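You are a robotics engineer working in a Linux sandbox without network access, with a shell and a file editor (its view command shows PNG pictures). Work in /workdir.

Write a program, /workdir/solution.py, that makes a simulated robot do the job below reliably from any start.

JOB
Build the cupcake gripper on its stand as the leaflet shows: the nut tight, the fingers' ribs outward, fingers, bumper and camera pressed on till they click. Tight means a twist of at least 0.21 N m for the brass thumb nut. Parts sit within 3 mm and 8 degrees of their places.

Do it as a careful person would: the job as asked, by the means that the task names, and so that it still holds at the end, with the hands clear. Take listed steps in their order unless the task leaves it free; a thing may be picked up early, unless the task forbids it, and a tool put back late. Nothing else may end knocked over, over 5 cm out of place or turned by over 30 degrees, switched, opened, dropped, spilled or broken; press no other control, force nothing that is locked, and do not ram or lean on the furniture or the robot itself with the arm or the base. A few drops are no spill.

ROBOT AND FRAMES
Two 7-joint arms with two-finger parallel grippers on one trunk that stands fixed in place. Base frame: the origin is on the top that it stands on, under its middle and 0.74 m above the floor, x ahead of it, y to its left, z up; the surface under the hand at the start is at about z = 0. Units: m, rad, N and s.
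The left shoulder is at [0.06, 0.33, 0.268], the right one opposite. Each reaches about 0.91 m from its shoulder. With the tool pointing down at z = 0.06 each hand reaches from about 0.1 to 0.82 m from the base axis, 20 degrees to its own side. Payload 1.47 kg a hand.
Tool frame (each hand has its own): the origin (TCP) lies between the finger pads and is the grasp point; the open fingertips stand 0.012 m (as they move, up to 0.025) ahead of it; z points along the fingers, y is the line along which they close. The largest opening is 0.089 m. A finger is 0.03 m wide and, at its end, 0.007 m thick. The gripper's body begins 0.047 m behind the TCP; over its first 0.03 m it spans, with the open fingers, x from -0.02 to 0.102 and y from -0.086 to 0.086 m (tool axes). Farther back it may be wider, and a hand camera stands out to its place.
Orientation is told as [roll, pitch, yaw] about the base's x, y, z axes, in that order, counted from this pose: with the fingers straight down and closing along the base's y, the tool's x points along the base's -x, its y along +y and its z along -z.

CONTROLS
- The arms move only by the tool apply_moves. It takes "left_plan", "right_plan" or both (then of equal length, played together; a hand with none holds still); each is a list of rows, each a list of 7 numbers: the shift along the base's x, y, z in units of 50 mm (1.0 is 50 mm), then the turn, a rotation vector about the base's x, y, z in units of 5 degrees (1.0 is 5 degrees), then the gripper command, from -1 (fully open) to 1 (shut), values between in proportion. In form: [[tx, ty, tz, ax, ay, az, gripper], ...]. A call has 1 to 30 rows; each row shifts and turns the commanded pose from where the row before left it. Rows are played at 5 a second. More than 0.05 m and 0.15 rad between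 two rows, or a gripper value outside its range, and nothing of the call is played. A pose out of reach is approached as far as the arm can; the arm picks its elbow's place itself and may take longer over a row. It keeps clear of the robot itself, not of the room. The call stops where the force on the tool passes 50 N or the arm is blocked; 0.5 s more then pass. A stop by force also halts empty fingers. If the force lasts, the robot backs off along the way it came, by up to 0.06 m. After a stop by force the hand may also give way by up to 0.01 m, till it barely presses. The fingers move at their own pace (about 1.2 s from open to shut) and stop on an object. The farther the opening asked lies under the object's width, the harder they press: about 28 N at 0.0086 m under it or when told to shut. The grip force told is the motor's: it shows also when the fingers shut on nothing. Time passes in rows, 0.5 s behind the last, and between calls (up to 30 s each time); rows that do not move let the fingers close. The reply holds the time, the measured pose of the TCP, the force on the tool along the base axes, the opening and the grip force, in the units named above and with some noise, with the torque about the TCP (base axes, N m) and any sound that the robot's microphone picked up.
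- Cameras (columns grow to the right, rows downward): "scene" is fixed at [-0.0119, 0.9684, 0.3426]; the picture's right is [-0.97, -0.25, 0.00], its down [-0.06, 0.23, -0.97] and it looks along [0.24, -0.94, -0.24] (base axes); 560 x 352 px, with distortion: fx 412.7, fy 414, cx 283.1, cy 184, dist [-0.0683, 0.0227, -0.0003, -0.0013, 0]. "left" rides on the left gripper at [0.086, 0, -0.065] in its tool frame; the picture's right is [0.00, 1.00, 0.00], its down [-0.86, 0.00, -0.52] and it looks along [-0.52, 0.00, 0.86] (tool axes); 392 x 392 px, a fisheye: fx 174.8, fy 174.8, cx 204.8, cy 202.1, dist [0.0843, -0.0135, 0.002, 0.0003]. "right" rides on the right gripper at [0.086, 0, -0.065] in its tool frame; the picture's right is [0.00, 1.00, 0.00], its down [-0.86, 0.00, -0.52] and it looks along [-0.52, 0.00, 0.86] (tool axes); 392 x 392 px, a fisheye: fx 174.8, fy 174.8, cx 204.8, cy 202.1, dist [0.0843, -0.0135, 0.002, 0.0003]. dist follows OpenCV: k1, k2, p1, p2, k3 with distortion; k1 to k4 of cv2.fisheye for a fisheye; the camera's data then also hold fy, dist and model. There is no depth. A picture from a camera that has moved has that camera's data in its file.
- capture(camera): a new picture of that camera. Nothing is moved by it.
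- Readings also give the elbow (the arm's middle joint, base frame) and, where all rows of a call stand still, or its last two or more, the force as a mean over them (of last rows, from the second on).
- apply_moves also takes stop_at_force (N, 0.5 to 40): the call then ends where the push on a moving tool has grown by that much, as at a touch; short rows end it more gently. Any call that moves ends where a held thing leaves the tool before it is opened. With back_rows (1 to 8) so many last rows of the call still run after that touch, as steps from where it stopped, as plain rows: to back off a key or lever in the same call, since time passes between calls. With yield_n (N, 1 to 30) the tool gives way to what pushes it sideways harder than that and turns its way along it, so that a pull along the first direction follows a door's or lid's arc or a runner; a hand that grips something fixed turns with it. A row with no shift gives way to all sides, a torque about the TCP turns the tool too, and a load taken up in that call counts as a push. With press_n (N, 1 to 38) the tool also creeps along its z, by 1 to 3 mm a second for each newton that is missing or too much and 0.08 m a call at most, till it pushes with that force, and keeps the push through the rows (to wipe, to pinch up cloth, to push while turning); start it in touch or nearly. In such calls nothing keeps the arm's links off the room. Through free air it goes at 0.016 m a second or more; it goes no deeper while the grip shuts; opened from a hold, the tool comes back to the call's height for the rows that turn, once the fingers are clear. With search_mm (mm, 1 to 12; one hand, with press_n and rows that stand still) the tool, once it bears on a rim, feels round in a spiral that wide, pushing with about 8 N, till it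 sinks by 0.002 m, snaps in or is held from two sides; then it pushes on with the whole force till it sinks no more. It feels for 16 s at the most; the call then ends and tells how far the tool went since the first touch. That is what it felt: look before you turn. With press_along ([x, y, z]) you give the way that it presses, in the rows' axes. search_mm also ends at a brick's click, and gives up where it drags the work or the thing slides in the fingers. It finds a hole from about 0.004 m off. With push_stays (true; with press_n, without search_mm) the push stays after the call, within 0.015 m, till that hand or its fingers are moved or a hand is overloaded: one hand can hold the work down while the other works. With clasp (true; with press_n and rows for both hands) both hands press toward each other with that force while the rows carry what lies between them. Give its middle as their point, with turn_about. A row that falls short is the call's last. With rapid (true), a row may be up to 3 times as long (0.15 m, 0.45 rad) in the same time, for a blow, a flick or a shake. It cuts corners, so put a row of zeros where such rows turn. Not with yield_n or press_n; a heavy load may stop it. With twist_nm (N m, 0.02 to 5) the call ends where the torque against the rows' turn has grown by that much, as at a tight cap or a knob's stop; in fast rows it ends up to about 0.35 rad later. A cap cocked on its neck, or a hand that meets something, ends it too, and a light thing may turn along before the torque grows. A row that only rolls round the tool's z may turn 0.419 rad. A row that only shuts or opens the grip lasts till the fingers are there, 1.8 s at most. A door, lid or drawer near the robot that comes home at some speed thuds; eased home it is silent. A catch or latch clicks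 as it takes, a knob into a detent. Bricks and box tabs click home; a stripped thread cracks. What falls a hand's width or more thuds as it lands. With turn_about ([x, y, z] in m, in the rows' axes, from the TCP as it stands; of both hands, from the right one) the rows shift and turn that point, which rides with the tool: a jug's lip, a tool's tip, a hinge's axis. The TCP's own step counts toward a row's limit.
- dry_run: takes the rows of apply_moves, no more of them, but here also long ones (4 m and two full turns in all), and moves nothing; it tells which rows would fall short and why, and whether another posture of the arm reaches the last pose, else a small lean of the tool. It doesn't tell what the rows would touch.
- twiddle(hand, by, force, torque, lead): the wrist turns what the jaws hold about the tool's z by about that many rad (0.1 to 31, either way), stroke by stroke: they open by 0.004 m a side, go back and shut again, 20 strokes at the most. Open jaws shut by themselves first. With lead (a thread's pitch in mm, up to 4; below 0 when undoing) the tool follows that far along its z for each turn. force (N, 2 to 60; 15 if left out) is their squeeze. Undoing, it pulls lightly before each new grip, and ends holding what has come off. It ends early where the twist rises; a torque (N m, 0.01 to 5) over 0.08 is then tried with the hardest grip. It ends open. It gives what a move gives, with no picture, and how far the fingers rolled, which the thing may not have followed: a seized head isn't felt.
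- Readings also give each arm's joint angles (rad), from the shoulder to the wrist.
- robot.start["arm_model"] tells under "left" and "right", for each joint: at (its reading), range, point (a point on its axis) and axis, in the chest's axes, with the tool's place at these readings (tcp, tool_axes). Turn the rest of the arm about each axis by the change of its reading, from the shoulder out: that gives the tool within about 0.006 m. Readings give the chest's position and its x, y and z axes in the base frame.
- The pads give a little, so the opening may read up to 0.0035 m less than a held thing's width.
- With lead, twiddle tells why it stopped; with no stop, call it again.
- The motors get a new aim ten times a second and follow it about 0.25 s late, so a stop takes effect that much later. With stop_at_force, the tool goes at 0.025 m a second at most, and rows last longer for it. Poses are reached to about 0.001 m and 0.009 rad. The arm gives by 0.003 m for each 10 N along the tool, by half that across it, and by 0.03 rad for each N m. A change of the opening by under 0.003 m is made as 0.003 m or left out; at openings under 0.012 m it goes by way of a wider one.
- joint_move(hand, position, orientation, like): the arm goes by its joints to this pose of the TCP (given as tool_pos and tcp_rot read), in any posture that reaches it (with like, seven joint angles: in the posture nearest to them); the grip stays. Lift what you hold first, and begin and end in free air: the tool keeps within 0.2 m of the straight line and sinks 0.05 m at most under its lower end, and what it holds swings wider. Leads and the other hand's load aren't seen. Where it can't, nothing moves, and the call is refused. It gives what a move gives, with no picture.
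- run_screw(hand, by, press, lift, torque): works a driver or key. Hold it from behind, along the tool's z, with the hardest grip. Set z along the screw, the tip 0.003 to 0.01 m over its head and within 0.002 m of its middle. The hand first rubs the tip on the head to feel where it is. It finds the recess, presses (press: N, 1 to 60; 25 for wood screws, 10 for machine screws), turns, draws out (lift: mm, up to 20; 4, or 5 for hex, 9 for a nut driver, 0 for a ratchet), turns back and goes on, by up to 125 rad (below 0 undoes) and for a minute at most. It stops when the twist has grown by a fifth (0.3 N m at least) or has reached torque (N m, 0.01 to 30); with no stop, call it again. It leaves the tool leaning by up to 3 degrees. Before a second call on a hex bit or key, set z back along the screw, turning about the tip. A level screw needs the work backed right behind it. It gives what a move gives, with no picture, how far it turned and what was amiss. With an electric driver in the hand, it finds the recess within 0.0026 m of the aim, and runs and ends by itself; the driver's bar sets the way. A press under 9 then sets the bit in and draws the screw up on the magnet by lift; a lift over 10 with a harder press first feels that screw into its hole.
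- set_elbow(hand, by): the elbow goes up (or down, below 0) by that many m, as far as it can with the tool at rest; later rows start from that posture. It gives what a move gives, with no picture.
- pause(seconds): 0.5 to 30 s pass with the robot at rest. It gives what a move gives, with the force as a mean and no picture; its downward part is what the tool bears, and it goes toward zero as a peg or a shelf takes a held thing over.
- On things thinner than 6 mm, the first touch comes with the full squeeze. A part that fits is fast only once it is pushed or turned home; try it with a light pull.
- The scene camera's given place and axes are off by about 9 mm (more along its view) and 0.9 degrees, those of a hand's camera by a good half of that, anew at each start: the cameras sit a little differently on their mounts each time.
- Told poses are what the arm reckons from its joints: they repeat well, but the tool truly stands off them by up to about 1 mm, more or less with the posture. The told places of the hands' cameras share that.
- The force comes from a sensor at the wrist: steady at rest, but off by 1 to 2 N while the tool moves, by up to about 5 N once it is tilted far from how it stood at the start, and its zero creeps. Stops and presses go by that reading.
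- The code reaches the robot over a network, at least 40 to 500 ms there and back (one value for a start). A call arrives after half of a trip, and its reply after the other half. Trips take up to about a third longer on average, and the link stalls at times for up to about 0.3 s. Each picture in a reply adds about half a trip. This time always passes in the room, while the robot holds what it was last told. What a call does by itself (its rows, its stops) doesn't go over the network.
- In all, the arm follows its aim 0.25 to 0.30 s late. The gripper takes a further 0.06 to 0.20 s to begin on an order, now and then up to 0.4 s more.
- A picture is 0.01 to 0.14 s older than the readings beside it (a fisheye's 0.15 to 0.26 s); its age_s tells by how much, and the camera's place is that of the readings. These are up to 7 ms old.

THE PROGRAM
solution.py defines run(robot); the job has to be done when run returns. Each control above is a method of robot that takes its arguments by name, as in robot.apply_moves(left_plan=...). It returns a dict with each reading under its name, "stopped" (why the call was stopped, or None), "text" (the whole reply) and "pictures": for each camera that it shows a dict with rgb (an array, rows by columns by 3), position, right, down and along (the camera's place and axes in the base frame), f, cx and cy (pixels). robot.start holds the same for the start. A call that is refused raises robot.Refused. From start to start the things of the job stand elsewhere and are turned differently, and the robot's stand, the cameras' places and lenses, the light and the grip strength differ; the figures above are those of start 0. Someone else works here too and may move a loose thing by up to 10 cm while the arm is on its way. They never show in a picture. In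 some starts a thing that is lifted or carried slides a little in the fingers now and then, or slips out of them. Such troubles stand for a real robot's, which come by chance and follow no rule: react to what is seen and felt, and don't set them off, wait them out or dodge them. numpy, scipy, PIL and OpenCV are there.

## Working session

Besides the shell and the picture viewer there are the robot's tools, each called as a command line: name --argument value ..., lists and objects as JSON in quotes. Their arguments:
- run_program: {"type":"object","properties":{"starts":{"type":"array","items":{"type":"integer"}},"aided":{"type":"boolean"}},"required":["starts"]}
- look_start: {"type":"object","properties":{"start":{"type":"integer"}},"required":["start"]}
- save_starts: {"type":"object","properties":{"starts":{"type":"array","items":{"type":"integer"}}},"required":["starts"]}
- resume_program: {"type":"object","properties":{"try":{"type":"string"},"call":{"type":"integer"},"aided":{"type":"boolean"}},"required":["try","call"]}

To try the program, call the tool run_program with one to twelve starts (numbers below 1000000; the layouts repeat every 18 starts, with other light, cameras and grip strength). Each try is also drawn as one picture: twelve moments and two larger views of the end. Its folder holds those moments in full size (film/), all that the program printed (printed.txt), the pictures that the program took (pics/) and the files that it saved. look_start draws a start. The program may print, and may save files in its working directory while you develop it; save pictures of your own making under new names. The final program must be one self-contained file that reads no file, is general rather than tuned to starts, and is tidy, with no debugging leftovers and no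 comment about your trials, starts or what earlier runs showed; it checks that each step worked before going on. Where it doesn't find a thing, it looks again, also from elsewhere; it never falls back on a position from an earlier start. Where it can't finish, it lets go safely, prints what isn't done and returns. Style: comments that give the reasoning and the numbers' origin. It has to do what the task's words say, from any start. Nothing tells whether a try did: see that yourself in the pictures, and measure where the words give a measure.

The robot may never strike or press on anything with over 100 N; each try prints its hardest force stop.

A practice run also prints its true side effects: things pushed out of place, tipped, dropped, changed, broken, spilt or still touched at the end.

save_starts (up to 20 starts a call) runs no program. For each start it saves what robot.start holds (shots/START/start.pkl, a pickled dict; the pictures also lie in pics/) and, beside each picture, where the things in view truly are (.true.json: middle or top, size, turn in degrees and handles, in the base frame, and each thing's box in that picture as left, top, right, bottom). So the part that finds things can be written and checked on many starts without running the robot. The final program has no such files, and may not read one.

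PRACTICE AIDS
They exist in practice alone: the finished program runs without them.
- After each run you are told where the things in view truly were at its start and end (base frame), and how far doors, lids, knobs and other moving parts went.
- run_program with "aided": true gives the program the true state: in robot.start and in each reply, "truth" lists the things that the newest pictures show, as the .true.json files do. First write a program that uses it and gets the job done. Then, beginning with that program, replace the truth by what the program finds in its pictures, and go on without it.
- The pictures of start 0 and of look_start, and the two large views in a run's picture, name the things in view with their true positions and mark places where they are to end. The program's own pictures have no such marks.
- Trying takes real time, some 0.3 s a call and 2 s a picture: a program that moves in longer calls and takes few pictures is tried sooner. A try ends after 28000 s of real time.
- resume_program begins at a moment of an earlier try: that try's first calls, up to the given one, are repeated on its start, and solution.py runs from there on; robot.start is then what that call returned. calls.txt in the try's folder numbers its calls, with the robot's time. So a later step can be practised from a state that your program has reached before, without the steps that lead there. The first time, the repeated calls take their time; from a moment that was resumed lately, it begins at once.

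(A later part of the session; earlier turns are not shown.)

```bash
cd /workdir && ls -la . dev runs tmp | head -150 && cat dev/xlib.py dev/kin0.py dev/xl2.py
```

```text
.:
total 44
drwxr-xr-x  8 agent agent 4096 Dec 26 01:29 .
drwxr-xr-x 22 root  root  4096 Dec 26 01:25 ..
drwxr-xr-x  2 agent agent 4096 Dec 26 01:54 dev
drwxr-xr-x  2 agent agent 4096 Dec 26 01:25 pics
drwxr-xr-x 13 agent agent 4096 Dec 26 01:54 runs
drwxr-xr-x 20 agent agent 4096 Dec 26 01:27 shots
-rw-r--r--  1 agent agent 9524 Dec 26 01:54 solution.py
drwxr-xr-x  3 agent agent 4096 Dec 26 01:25 start0
drwxr-xr-x  2 agent agent 4096 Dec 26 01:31 tmp

dev:
total 84
drwxr-xr-x 2 agent agent 4096 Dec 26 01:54 .
drwxr-xr-x 8 agent agent 4096 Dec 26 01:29 ..
-rw-r--r-- 1 agent agent 2522 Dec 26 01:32 cal0.py
-rw-r--r-- 1 agent agent  617 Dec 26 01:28 e1.py
-rw-r--r-- 1 agent agent 1086 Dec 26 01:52 e10.py
-rw-r--r-- 1 agent agent 1191 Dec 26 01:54 e11.py
-rw-r--r-- 1 agent agent 2287 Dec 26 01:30 e2.py
-rw-r--r-- 1 agent agent 1537 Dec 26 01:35 e3.py
-rw-r--r-- 1 agent agent 1319 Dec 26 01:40 e4.py
-rw-r--r-- 1 agent agent 1137 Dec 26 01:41 e5.py
-rw-r--r-- 1 agent agent 1662 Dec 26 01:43 e6.py
-rw-r--r-- 1 agent agent 1026 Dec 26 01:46 e7.py
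-rw-r--r-- 1 agent agent 1176 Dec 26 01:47 e8.py
-rw-r--r-- 1 agent agent 2019 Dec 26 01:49 e9.py
-rw-r--r-- 1 agent agent 1270 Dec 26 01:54 e9lib.py
-rw-r--r-- 1 agent agent 2326 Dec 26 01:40 kin0.py
-rw-r--r-- 1 agent agent  346 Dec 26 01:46 pre.py
-rw-r--r-- 1 agent agent  453 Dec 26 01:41 t1.py
-rw-r--r-- 1 agent agent 1708 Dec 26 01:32 view.py
-rw-r--r-- 1 agent agent 2540 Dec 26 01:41 xl2.py
-rw-r--r-- 1 agent agent 1851 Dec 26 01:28 xlib.py

runs:
total 52
drwxr-xr-x 13 agent agent 4096 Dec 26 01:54 .
drwxr-xr-x  8 agent agent 4096 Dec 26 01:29 ..
drwxr-xr-x  4 agent agent 4096 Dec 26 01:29 002_start0
drwxr-xr-x  4 agent agent 4096 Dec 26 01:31 003_start0
drwxr-xr-x  4 agent agent 4096 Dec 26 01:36 004_start0
drwxr-xr-x  4 agent agent 4096 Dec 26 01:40 005_start0
drwxr-xr-x  4 agent agent 4096 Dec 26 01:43 006_start0
drwxr-xr-x  4 agent agent 4096 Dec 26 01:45 007_start0
drwxr-xr-x  4 agent agent 4096 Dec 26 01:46 008_start0
drwxr-xr-x  4 agent agent 4096 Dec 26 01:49 009_start0
drwxr-xr-x  4 agent agent 4096 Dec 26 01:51 010_start0
drwxr-xr-x  4 agent agent 4096 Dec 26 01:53 011_start0
drwxr-xr-x  4 agent agent 4096 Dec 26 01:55 012_start0

tmp:
total 14756
drwxr-xr-x 2 agent agent    4096 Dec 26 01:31 .
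drwxr-xr-x 8 agent agent    4096 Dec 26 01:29 ..
-rw-r--r-- 1 agent agent  911339 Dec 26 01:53 a.png
-rw-r--r-- 1 agent agent 2613149 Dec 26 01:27 all0.png
-rw-r--r-- 1 agent agent 2568203 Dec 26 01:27 all1.png
-rw-r--r-- 1 agent agent 2647307 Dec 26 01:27 all2.png
-rw-r--r-- 1 agent agent 2540670 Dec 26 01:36 b.png
-rw-r--r-- 1 agent agent     236 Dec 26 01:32 cal_left0.pkl
-rw-r--r-- 1 agent agent 1267401 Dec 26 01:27 left.png
-rw-r--r-- 1 agent agent 1141893 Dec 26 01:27 right.png
-rw-r--r-- 1 agent agent 1391214 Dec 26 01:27 scene.png
import numpy as np, cv2, pickle, time
from scipy.spatial.transform import Rotation as Rot
R0=np.diag([-1.,1.,-1.])
def rv(v): return Rot.from_rotvec(v).as_matrix()
def rpy2R(r): return Rot.from_euler('xyz',r).as_matrix()@R0
def R2rpy(R): return Rot.from_matrix(R@R0).as_euler('xyz')
def ori(yaw=0,pitch=0,roll=0): return rv([0,0,np.radians(yaw)])@rv([0,np.radians(pitch),0])@rv([np.radians(roll),0,0])@R0
CAM=np.array([0.086,0,-0.065])
class X:
    def __init__(s,robot):
        s.r=robot; s.last=robot.start; s.g={'left':-1.,'right':-1.}; s.log=[]
    def pose(s,h): return np.array(s.last[h+'_tool_pos']), rpy2R(s.last[h+'_tcp_rot'])
    def call(s,name,show=False,**k):
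        r=getattr(s.r,name)(**k)
        if 'left_tool_pos' in r: s.last=r
        if show: print(name,{a:b for a,b in k.items() if 'plan' not in a},'\n',r['text'])
        elif r.get('stopped'): print('STOPPED',r['stopped'])
        return r
    def go(s,h,p,R=None,g=None,step=0.03,astep=0.1,show=False,still=0,**k):
        p0,Ra=s.pose(h)
        if R is None: R=Ra
        if g is not None: s.g[h]=g
        d=np.array(p)-p0; w=Rot.from_matrix(R@Ra.T).as_rotvec()
        n=int(max(1,np.ceil(np.linalg.norm(d)/step),np.ceil(np.linalg.norm(w)/astep)))
        rows=[[*(d/n/0.05),*(np.degrees(w)/n/5),s.g[h]]]*n+[[0,0,0,0,0,0,s.g[h]]]*still
        rows=[[float(x) for x in r] for r in rows]
        for i in range(0,len(rows),30):
            r=s.call('apply_moves',show=show,**{h+'_plan':rows[i:i+30]},**k)
            if r['stopped']: break
        return r
    def shot(s,h,tag):
        r=s.call('capture',camera=h)
        s.log.append((tag,r['pictures'][h],{k:v for k,v in s.last.items() if k!='pictures'}))
        return r
    def save(s,name='log.pkl'): pickle.dump(s.log,open(name,'wb'))
    def camat(s,h,c,R,**k):
        return s.go(h,np.array(c)-R@CAM,R,**k)
def skew(v): return np.array([[0,-v[2],v[1]],[v[2],0,-v[0]],[-v[1],v[0],0]])
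class Kin:
    def __init__(s,start,h):
        m=start['arm_model'][h]; c=np.array(start['chest position'])
        s.at=np.array(m['at']); s.lo,s.hi=np.array(m['range']).T
        s.pt=np.array(m['point'])+c; s.ax=np.array(m['axis']); s.ax/=np.linalg.norm(s.ax,axis=1)[:,None]
        s.tcp=np.array(m['tcp'])+c; s.R=np.array(m['tool_axes']).T
        s.K=np.array([skew(a) for a in s.ax]); s.K2=s.K@s.K
    def fk(s,q):
        q=np.atleast_2d(q); d=q-s.at; n=len(q)
        R=np.tile(np.eye(3),(n,1,1)); t=np.zeros((n,3)); P=np.empty((n,7,3)); A=np.empty((n,7,3))
        for i in range(7):
            P[:,i]=R@s.pt[i]+t; A[:,i]=R@s.ax[i]
            R=R@(np.eye(3)+np.sin(d[:,i])[:,None,None]*s.K[i]+(1-np.cos(d[:,i]))[:,None,None]*s.K2[i])
            t=P[:,i]-R@s.pt[i]
        return R@s.tcp+t,R@s.R,P,A
    def ik(s,p,R,q,pref=None,w=np.array([0,0,1.,0,0,0,0]),it=60):
        q=np.atleast_2d(np.array(q,float)).copy()
        for k in range(it):
            pp,RR,P,A=s.fk(q)
            e=np.concatenate([p-pp,0.3*Rot.from_matrix(R@RR.transpose(0,2,1)).as_rotvec()],1)
            J=np.concatenate([np.cross(A,pp[:,None]-P),0.3*A],2).transpose(0,2,1)
            Ji=J.transpose(0,2,1)@np.linalg.inv(J@J.transpose(0,2,1)+1e-4*np.eye(6))
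            z=np.zeros_like(q) if pref is None or k>it-6 else 0.5*w*(pref-q)
            dq=z+(Ji@(e[...,None]-J@z[...,None]))[...,0]
            q+=dq*np.minimum(1,0.4/np.abs(dq).max(1,keepdims=True).clip(1e-9))
        q[:,6]=(q[:,6]+np.pi)%(2*np.pi)-np.pi
        return q,np.linalg.norm(e,axis=1)
    def planar(s,p,R,j7=None):
        az=np.arctan2(p[1]-s.pt[0,1],p[0]-s.pt[0,0])*s.ax[0,2]
        seeds=np.array([[az,0.2,0,1.6,0,1.2,j] for j in (-2,0,2)])
        q,e=s.ik(np.array(p),R,seeds,pref=np.zeros(7)); i=np.argmin(e+1e-3*np.abs(q[:,4]))
        return q[i],e[i]
def jm(x,h,p,R,q=None,**k):
    if not hasattr(x,'kin'): x.kin={a:Kin(x.r.start,a) for a in ('left','right')}
    if q is None: q,e=x.kin[h].planar(p,R)
    t=x.last['time_s']
    r=x.call('joint_move',hand=h,position=[float(v) for v in p],orientation=[float(v) for v in R2rpy(R)],like=[float(v) for v in q],**k)
    print('jm',h,np.round(q,2),'->',np.round(r[h+'_joint angles'],2),round(r['time_s']-t,1),'s')
    return r
S=np.array([0.340,0.070])
def G(w): return float(np.clip(1-2*w/0.0887,-1,1))
def tip(w): return 0.012-0.042+np.sqrt(0.055**2-(w/2-0.0089)**2)
def brief(x,h,tag,r=None):
    r=r or x.last
    extra=[l for l in r['text'].split('\n') if not l.startswith(('left_','right_','chest','time_s')) and 'joints allow' not in l]
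    print(f"[{tag}] t={r['time_s']} p={r[h+'_tool_pos']} rot={np.round(np.degrees(r[h+'_tcp_rot']),1)} F={r[h+'_contact_force']} T={r[h+'_ft_torque']} w={r[h+'_width']} gf={r[h+'_grasp_force']}",extra)
def truth(x,h,name,near,tag=''):
    r=x.shot(h,name+' '+tag); T=[t for t in r['truth'] if name in t['name']]
    if not T: print('not seen',name); return None
    t=min(T,key=lambda t:np.linalg.norm(np.array(t['centre'][:2])-near[:2])); print('   truth',tag,t['name'],t['centre'],t['yaw'],t['tilt'],t['foot_top_z']); return t
def grip(x,h,w=None):
    x.g[h]=1. if w is None else G(w)
    return x.call('apply_moves',**{h+'_plan':[[0,0,0,0,0,0,x.g[h]]]*3})
def j7(x,h,p,R):
    if not hasattr(x,'kin'): x.kin={a:Kin(x.r.start,a) for a in ('left','right')}
    return x.kin[h].planar(p,R)[0][6]
def carry(x,h,p,yaw,**k):
    p0,R=x.pose(h); y0=np.degrees(R2rpy(R)[2]); q0=x.last[h+'_joint angles'][6]; q1=j7(x,h,p,ori(yaw))
    az=np.degrees(np.arctan2(p[1]-x.kin[h].pt[0,1],p[0]-0.06)-np.arctan2(p0[1]-x.kin[h].pt[0,1],p0[0]-0.06))
    want=az+np.degrees(q1-q0)*x.kin[h].ax[6,2]; d=(yaw-y0-want+180)%360-180+want
    if abs(d)>150: x.go(h,(p0+p)/2,ori(y0+d/2))
    return x.go(h,p,ori(yaw),**k)
def fine(x,h,p,R=None):
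    x.go(h,p,R,still=1); return x.go(h,p,R,still=1)
def press(x,h,n,search=None,rows=3,**k):
    if search: k['search_mm']=search
    return x.call('apply_moves',**{h+'_plan':[[0,0,0,0,0,0,x.g[h]]]*rows},press_n=n,**k)
def up(x,h,z,**k):
    p,R=x.pose(h); return x.go(h,[p[0],p[1],z],**k)
def pick(x,h,name,near,ztip,w,wo,place,rel,sym=180,off=0.,pyaws=(0,)):
    """rel: tool yaw minus part yaw"""
    near=np.array(near); jm(x,h,[near[0],near[1],0.2],ori(150 if h=='left' else -150)); grip(x,h,wo)
    t=truth(x,h,name,near); c=np.array(t['centre']); a=np.radians(t['yaw']); c[:2]+=off*np.array([np.cos(a),np.sin(a)])
    opts=[(max(abs(j7(x,h,[c[0],c[1],0.1],ori(t['yaw']+rel+k))),abs(j7(x,h,[*place,0.15],ori(py+rel+k)))),t['yaw']+rel+k,py+rel+k) for k in range(0,360,sym) for py in pyaws]
    _,y,yp=min(opts); carry(x,h,np.array([c[0],c[1],0.15]),y)
    fine(x,h,[c[0],c[1],ztip+tip(w)],ori(y)); brief(x,h,'at grasp'); grip(x,h); brief(x,h,'gripped'); truth(x,h,name,c,'gripped')
    return yp
```

```bash
cd /workdir && cat dev/e9lib.py dev/view.py dev/cal0.py dev/pre.py; cat shots/0/pics/000_left.true.json | head -60
```

```text
def best(x,h,p,R):
    K=x.kin[h]; az=np.arctan2(p[1]-K.pt[0,1],p[0]-K.pt[0,0])*K.ax[0,2]
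    seeds=np.array([[az,0.2,0,1.6,a,1.2,j] for j in (-2,0,2) for a in (-1,0,1)])
    q,e=K.ik(np.array(p),R,seeds,pref=np.zeros(7)); ok=(e<1e-3)&(q>K.lo+.1).all(1)&(q<K.hi-.1).all(1)
    return q[np.argmin(~ok*10+np.abs(q[:,4]))]
def standup(x,h,o,Rp,th,sg,w,rad,spot,name,du=0.):
    u=-Rp[:,2]; W=np.array([0,0,1.]); th=np.radians(th)
    z=u*np.sin(th)-W*np.cos(th); xx=sg*(u*np.cos(th)+W*np.sin(th)); R=np.c_[xx,np.cross(z,xx),z]
    T=np.array([o[0],o[1],0.0015+0.015*np.sin(th)])-u*(0.0015+du+0.015*np.cos(th)); p=T-tip(w)*z
    pre=p+[0,0,0.15]; jm(x,h,pre,R,best(x,h,pre,R)); grip(x,h,0.05); truth(x,h,name,o,'before')
    x.go(h,p+[0,0,0.02],R); fine(x,h,p,R); brief(x,h,'at'); grip(x,h); brief(x,h,'grip'); truth(x,h,name,o,'gripped')
    Rg=R.T@Rp; pg=R.T@(o-p)
    x.go(h,p+[0,0,0.06],R); R2=rv(np.cross(Rp[:,2],W)*np.pi/2)@R; p2=np.array([*spot,0])-R2@pg
    x.go(h,p2+[0,0,0.06],R2); brief(x,h,'turned'); truth(x,h,name,o,'turned'); print(x.last[h+'_joint angles'])
    x.go(h,p2+[0,0,0.008],R2); x.go(h,p2-[0,0,0.003],R2,stop_at_force=3); brief(x,h,'set'); truth(x,h,name,o,'set')
    grip(x,h,0.055); x.go(h,p2-0.05*R2[:,2]); up(x,h,0.2); truth(x,h,name,o,'left')
import pickle,sys,cv2,numpy as np
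def unfish(p,f=300,W=600,H=600,Rv=np.eye(3),interp=cv2.INTER_CUBIC):
    u,v=np.meshgrid(np.arange(W)-W/2,np.arange(H)-H/2)
    d=np.stack([u/f,v/f,np.ones_like(u)],-1)@Rv.T
    return samp(p,d,interp)
def samp(p,d,interp=cv2.INTER_CUBIC):
    r=np.hypot(d[...,0],d[...,1]); th=np.arctan2(r,d[...,2]); k=p['dist']
    td=th*(1+k[0]*th**2+k[1]*th**4+k[2]*th**6+k[3]*th**8)
    mx=p['cx']+p['f']*td*d[...,0]/np.maximum(r,1e-9); my=p['cy']+p['fy']*td*d[...,1]/np.maximum(r,1e-9)
    return cv2.remap(p['rgb'],mx.astype('f4'),my.astype('f4'),interp)
def plane(p,o,a,b,W,H,res):
    u,v=np.meshgrid((np.arange(W)-W/2)*res,(np.arange(H)-H/2)*res)
    P=np.array(o)+u[...,None]*np.array(a)+v[...,None]*np.array(b)-p['position']
    return samp(p,P@np.array([p['right'],p['down'],p['along']]).T)
def grid(ims,n):
    ims=list(ims)
    while len(ims)%n: ims.append(np.zeros_like(ims[0]))
    return np.vstack([np.hstack(ims[i:i+n]) for i in range(0,len(ims),n)])
def wr(name,im): cv2.imwrite(name,np.ascontiguousarray(im[...,::-1]))
def ruled(p,o,a,b,W,H,res,step=0.005,gain=1.0,lab=True,alpha=0.3):
    im=np.clip(plane(p,o,a,b,W,H,res)*gain,0,255).astype('u1'); ov=im.copy()
    for k in range(-40,41):
        x=int(round(W/2+k*step/res)); y=int(round(H/2+k*step/res)); c=(255,255,0) if k%2==0 else (0,255,255)
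        cv2.line(ov,(x,0),(x,H),c,1); cv2.line(ov,(0,y),(W,y),c,1)
    im=cv2.addWeighted(im,1-alpha,ov,alpha,0)
    for k in range(-40,41,2):
        x=int(round(W/2+k*step/res)); y=int(round(H/2+k*step/res))
        cv2.putText(im,f'{k*step*1000:.0f}',(x-8,12),0,0.4,(255,255,255),1); cv2.putText(im,f'{-k*step*1000:.0f}',(2,y+4),0,0.4,(255,255,255),1)
    return im
import sys; sys.path.insert(0,'dev')
from view import *
from xlib import *
from scipy.optimize import least_squares
from scipy import ndimage as ndi
def proj(p,P):
    d=(np.asarray(P)-p['position'])@np.array([p['right'],p['down'],p['along']]).T
    r=np.hypot(d[...,0],d[...,1]); th=np.arctan2(r,d[...,2]); k=p['dist']
    td=th*(1+k[0]*th**2+k[1]*th**4+k[2]*th**6+k[3]*th**8)
    return np.stack([p['cx']+p['f']*td*d[...,0]/np.maximum(r,1e-9),p['cy']+p['fy']*td*d[...,1]/np.maximum(r,1e-9)],-1)
def corr(p,c):
    q=dict(p); A=np.array([p['right'],p['down'],p['along']]).T
    q['position']=p['position']+A@c[:3]; B=A@rv(c[3:6]); q['right'],q['down'],q['along']=B.T
    if len(c)>6: q['f']=p['f']+c[6]; q['fy']=p['fy']+c[6]; q['cx']=p['cx']+c[7]; q['cy']=p['cy']+c[8]
    return q
def holes(p,S,z=0.01,res=0.0004):
    im=plane(p,[S[0],S[1],z],[1,0,0],[0,-1,0],500,500,res).astype('f4').mean(2)
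    bg=cv2.morphologyEx(im,cv2.MORPH_CLOSE,np.ones((19,19)))
    d=1-im/(bg+1)
    lab,n=ndi.label(d>0.35); out=[]
    for i,sl in enumerate(ndi.find_objects(lab)):
        m=lab[sl]==i+1
        if 50<m.sum()<220 and max(m.shape)<19:
            cy,cx=ndi.center_of_mass(d[sl]*m); out.append([S[0]+(sl[1].start+cx-250)*res,S[1]-(sl[0].start+cy-250)*res,z])
    return np.array(out)
if __name__=='__main__':
    L=pickle.load(open('runs/003_start0/log.pkl','rb'))
    P=0.16/12; obs=[]
    S=np.array([0.329,0.070])
    for i in range(8):
        p=L[i][1]; H=holes(p,S)
        ph=np.angle(np.exp(2j*np.pi*((H[:,:2]-S)/P-0.5)).mean(0))/2/np.pi*P
        ij=np.round((H[:,:2]-S-ph)/P-0.5); ok=np.abs((H[:,:2]-S-ph)/P-0.5-ij).max(1)<0.15
        H=H[ok]; ij=ij[ok]
        best=max(((np.abs(ij-[a,b]+0.5).max(1)<6).sum()-5*(np.hypot(*(ij-[a,b]+0.5).T)<2.5).sum(),a,b) for a in range(-2,3) for b in range(-2,3))
        ij-=best[1:]; ok=np.abs(ij+0.5).max(1)<6; H=H[ok]; ij=ij[ok]
        print(i,len(H),ph,best,ij.min(0),ij.max(0))
        obs.append((p,ij+0.5,proj(p,H)))
    def res(v,split=False):
        out=[]
        for p,ij,uv in obs:
            W=np.c_[ij*v[4],np.zeros(len(ij))]@rv([0,0,v[3]]).T+v[:3]
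            out.append((proj(corr(p,v[5:]),W)-uv))
        return out if split else np.concatenate(out).ravel()
    for n in (6,9):
        r=least_squares(res,np.r_[S,0.01,0,P,np.zeros(n)],loss='soft_l1',f_scale=0.3,x_scale='jac')
        print(np.round(r.x,5)); print([ (np.round(o.mean(0),2).tolist(),round(o.std(),2)) for o in res(r.x,True)])
        if n==6: pickle.dump(r.x,open('tmp/cal_left0.pkl','wb'))
def setup(robot,n=0):
    x=X(robot); x.last=robot.pause(seconds=0.5)
    if 'arm_model' not in robot.start: robot.start.update({k:v for k,v in pickle.load(open(f'/workdir/shots/{n}/start.pkl','rb')).items() if k in('arm_model','chest position')})
    for h in x.g: x.g[h]=1. if x.last[h+'_grasp_force']>5 else G(x.last[h+'_width'])
    return x
{"time_s": 0.0, "things": [{"name": "orange cross hub", "centre": [0.393, 0.222, 0.008], "size": [0.126, 0.126, 0.015], "yaw": 82.0, "tilt": 0, "foot_top_z": [0.0, 0.015], "box": [204, 124, 259, 178]}, {"name": "white finger mount", "centre": [0.118, 0.465, 0.019], "size": [0.051, 0.024, 0.038], "yaw": -123.0, "tilt": 0, "foot_top_z": [0.0, 0.038], "box": [327, 36, 355, 64]}, {"name": "white finger mount", "centre": [0.351, 0.345, 0.019], "size": [0.051, 0.024, 0.038], "yaw": 111.0, "tilt": 0, "foot_top_z": [0.0, 0.038], "box": [274, 131, 297, 147]}, {"name": "white finger mount", "centre": [0.454, 0.088, 0.019], "size": [0.051, 0.024, 0.038], "yaw": 90.0, "tilt": 0, "foot_top_z": [0.0, 0.038], "box": [164, 172, 186, 184]}, {"name": "white finger mount", "centre": [0.196, 0.14, 0.019], "size": [0.051, 0.024, 0.038], "yaw": 57.0, "tilt": 0, "foot_top_z": [0.0, 0.038], "box": [183, 52, 208, 71]}, {"name": "red clamp disc", "centre": [0.116, -0.035, 0.005], "size": [0.056, 0.056, 0.009], "yaw": -21.0, "tilt": 0, "foot_top_z": [0.0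, 0.009], "box": [97, 19, 133, 53]}, {"name": "brass thumb nut", "centre": [0.506, -0.17, 0.008], "size": [0.03, 0.028, 0.016], "yaw": 98.0, "tilt": 0, "foot_top_z": [0.0, 0.016], "box": [87, 189, 97, 200]}, {"name": "green palm bumper", "centre": [0.423, -0.167, 0.009], "size": [0.032, 0.032, 0.017], "yaw": 175.0, "tilt": 0, "foot_top_z": [0.0, 0.017], "box": [79, 161, 92, 174]}, {"name": "black camera", "centre": [0.429, -0.019, 0.012], "size": [0.024, 0.024, 0.043], "yaw": -115.0, "tilt": 90, "foot_top_z": [0.0, 0.024], "box": [123, 161, 143, 176]}, {"name": "blue finger", "centre": [0.129, 0.041, 0.011], "size": [0.029, 0.024, 0.078], "yaw": -88.0, "tilt": 92, "foot_top_z": [-0.002, 0.024], "box": [137, 13, 163, 55]}, {"name": "blue finger", "centre": [0.351, -0.359, 0.011], "size": [0.029, 0.024, 0.078], "yaw": 60.0, "tilt": 92, "foot_top_z": [-0.002, 0.024], "box": [24, 135, 39, 162]}, {"name": "blue finger", "centre": [0.33, -0.051, 0.011], "size": [0.029, 0.024, 0.078], "yaw": -160.0, "tilt": 92, "foot_top_z": [-0.002, 0.024], "box": [97, 123, 133, 142]}, {"name": "blue finger", "centre": [0.216, -0.102, 0.011], "size": [0.029, 0.024, 0.078], "yaw": 107.0, "tilt": 92, "foot_top_z": [-0.002, 0.024], "box": [69, 61, 106, 107]}, {"name": "cupcake gripper leaflet", "centre": [0.608, 0.083, 0.133], "size": [0.42, 0.193, 0.265], "yaw": -90.0, "tilt": 0, "foot_top_z": [0.0, 0.265], "box": [88, 194, 272, 317]}, {"name": "parts board", "centre": [0.25, 0.305, 0.008], "size": [0.224, 0.066, 0.015], "yaw": -90.0, "tilt": 0, "foot_top_z": [0.0, 0.015], "box": [220, 72, 325, 116]}]}
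```

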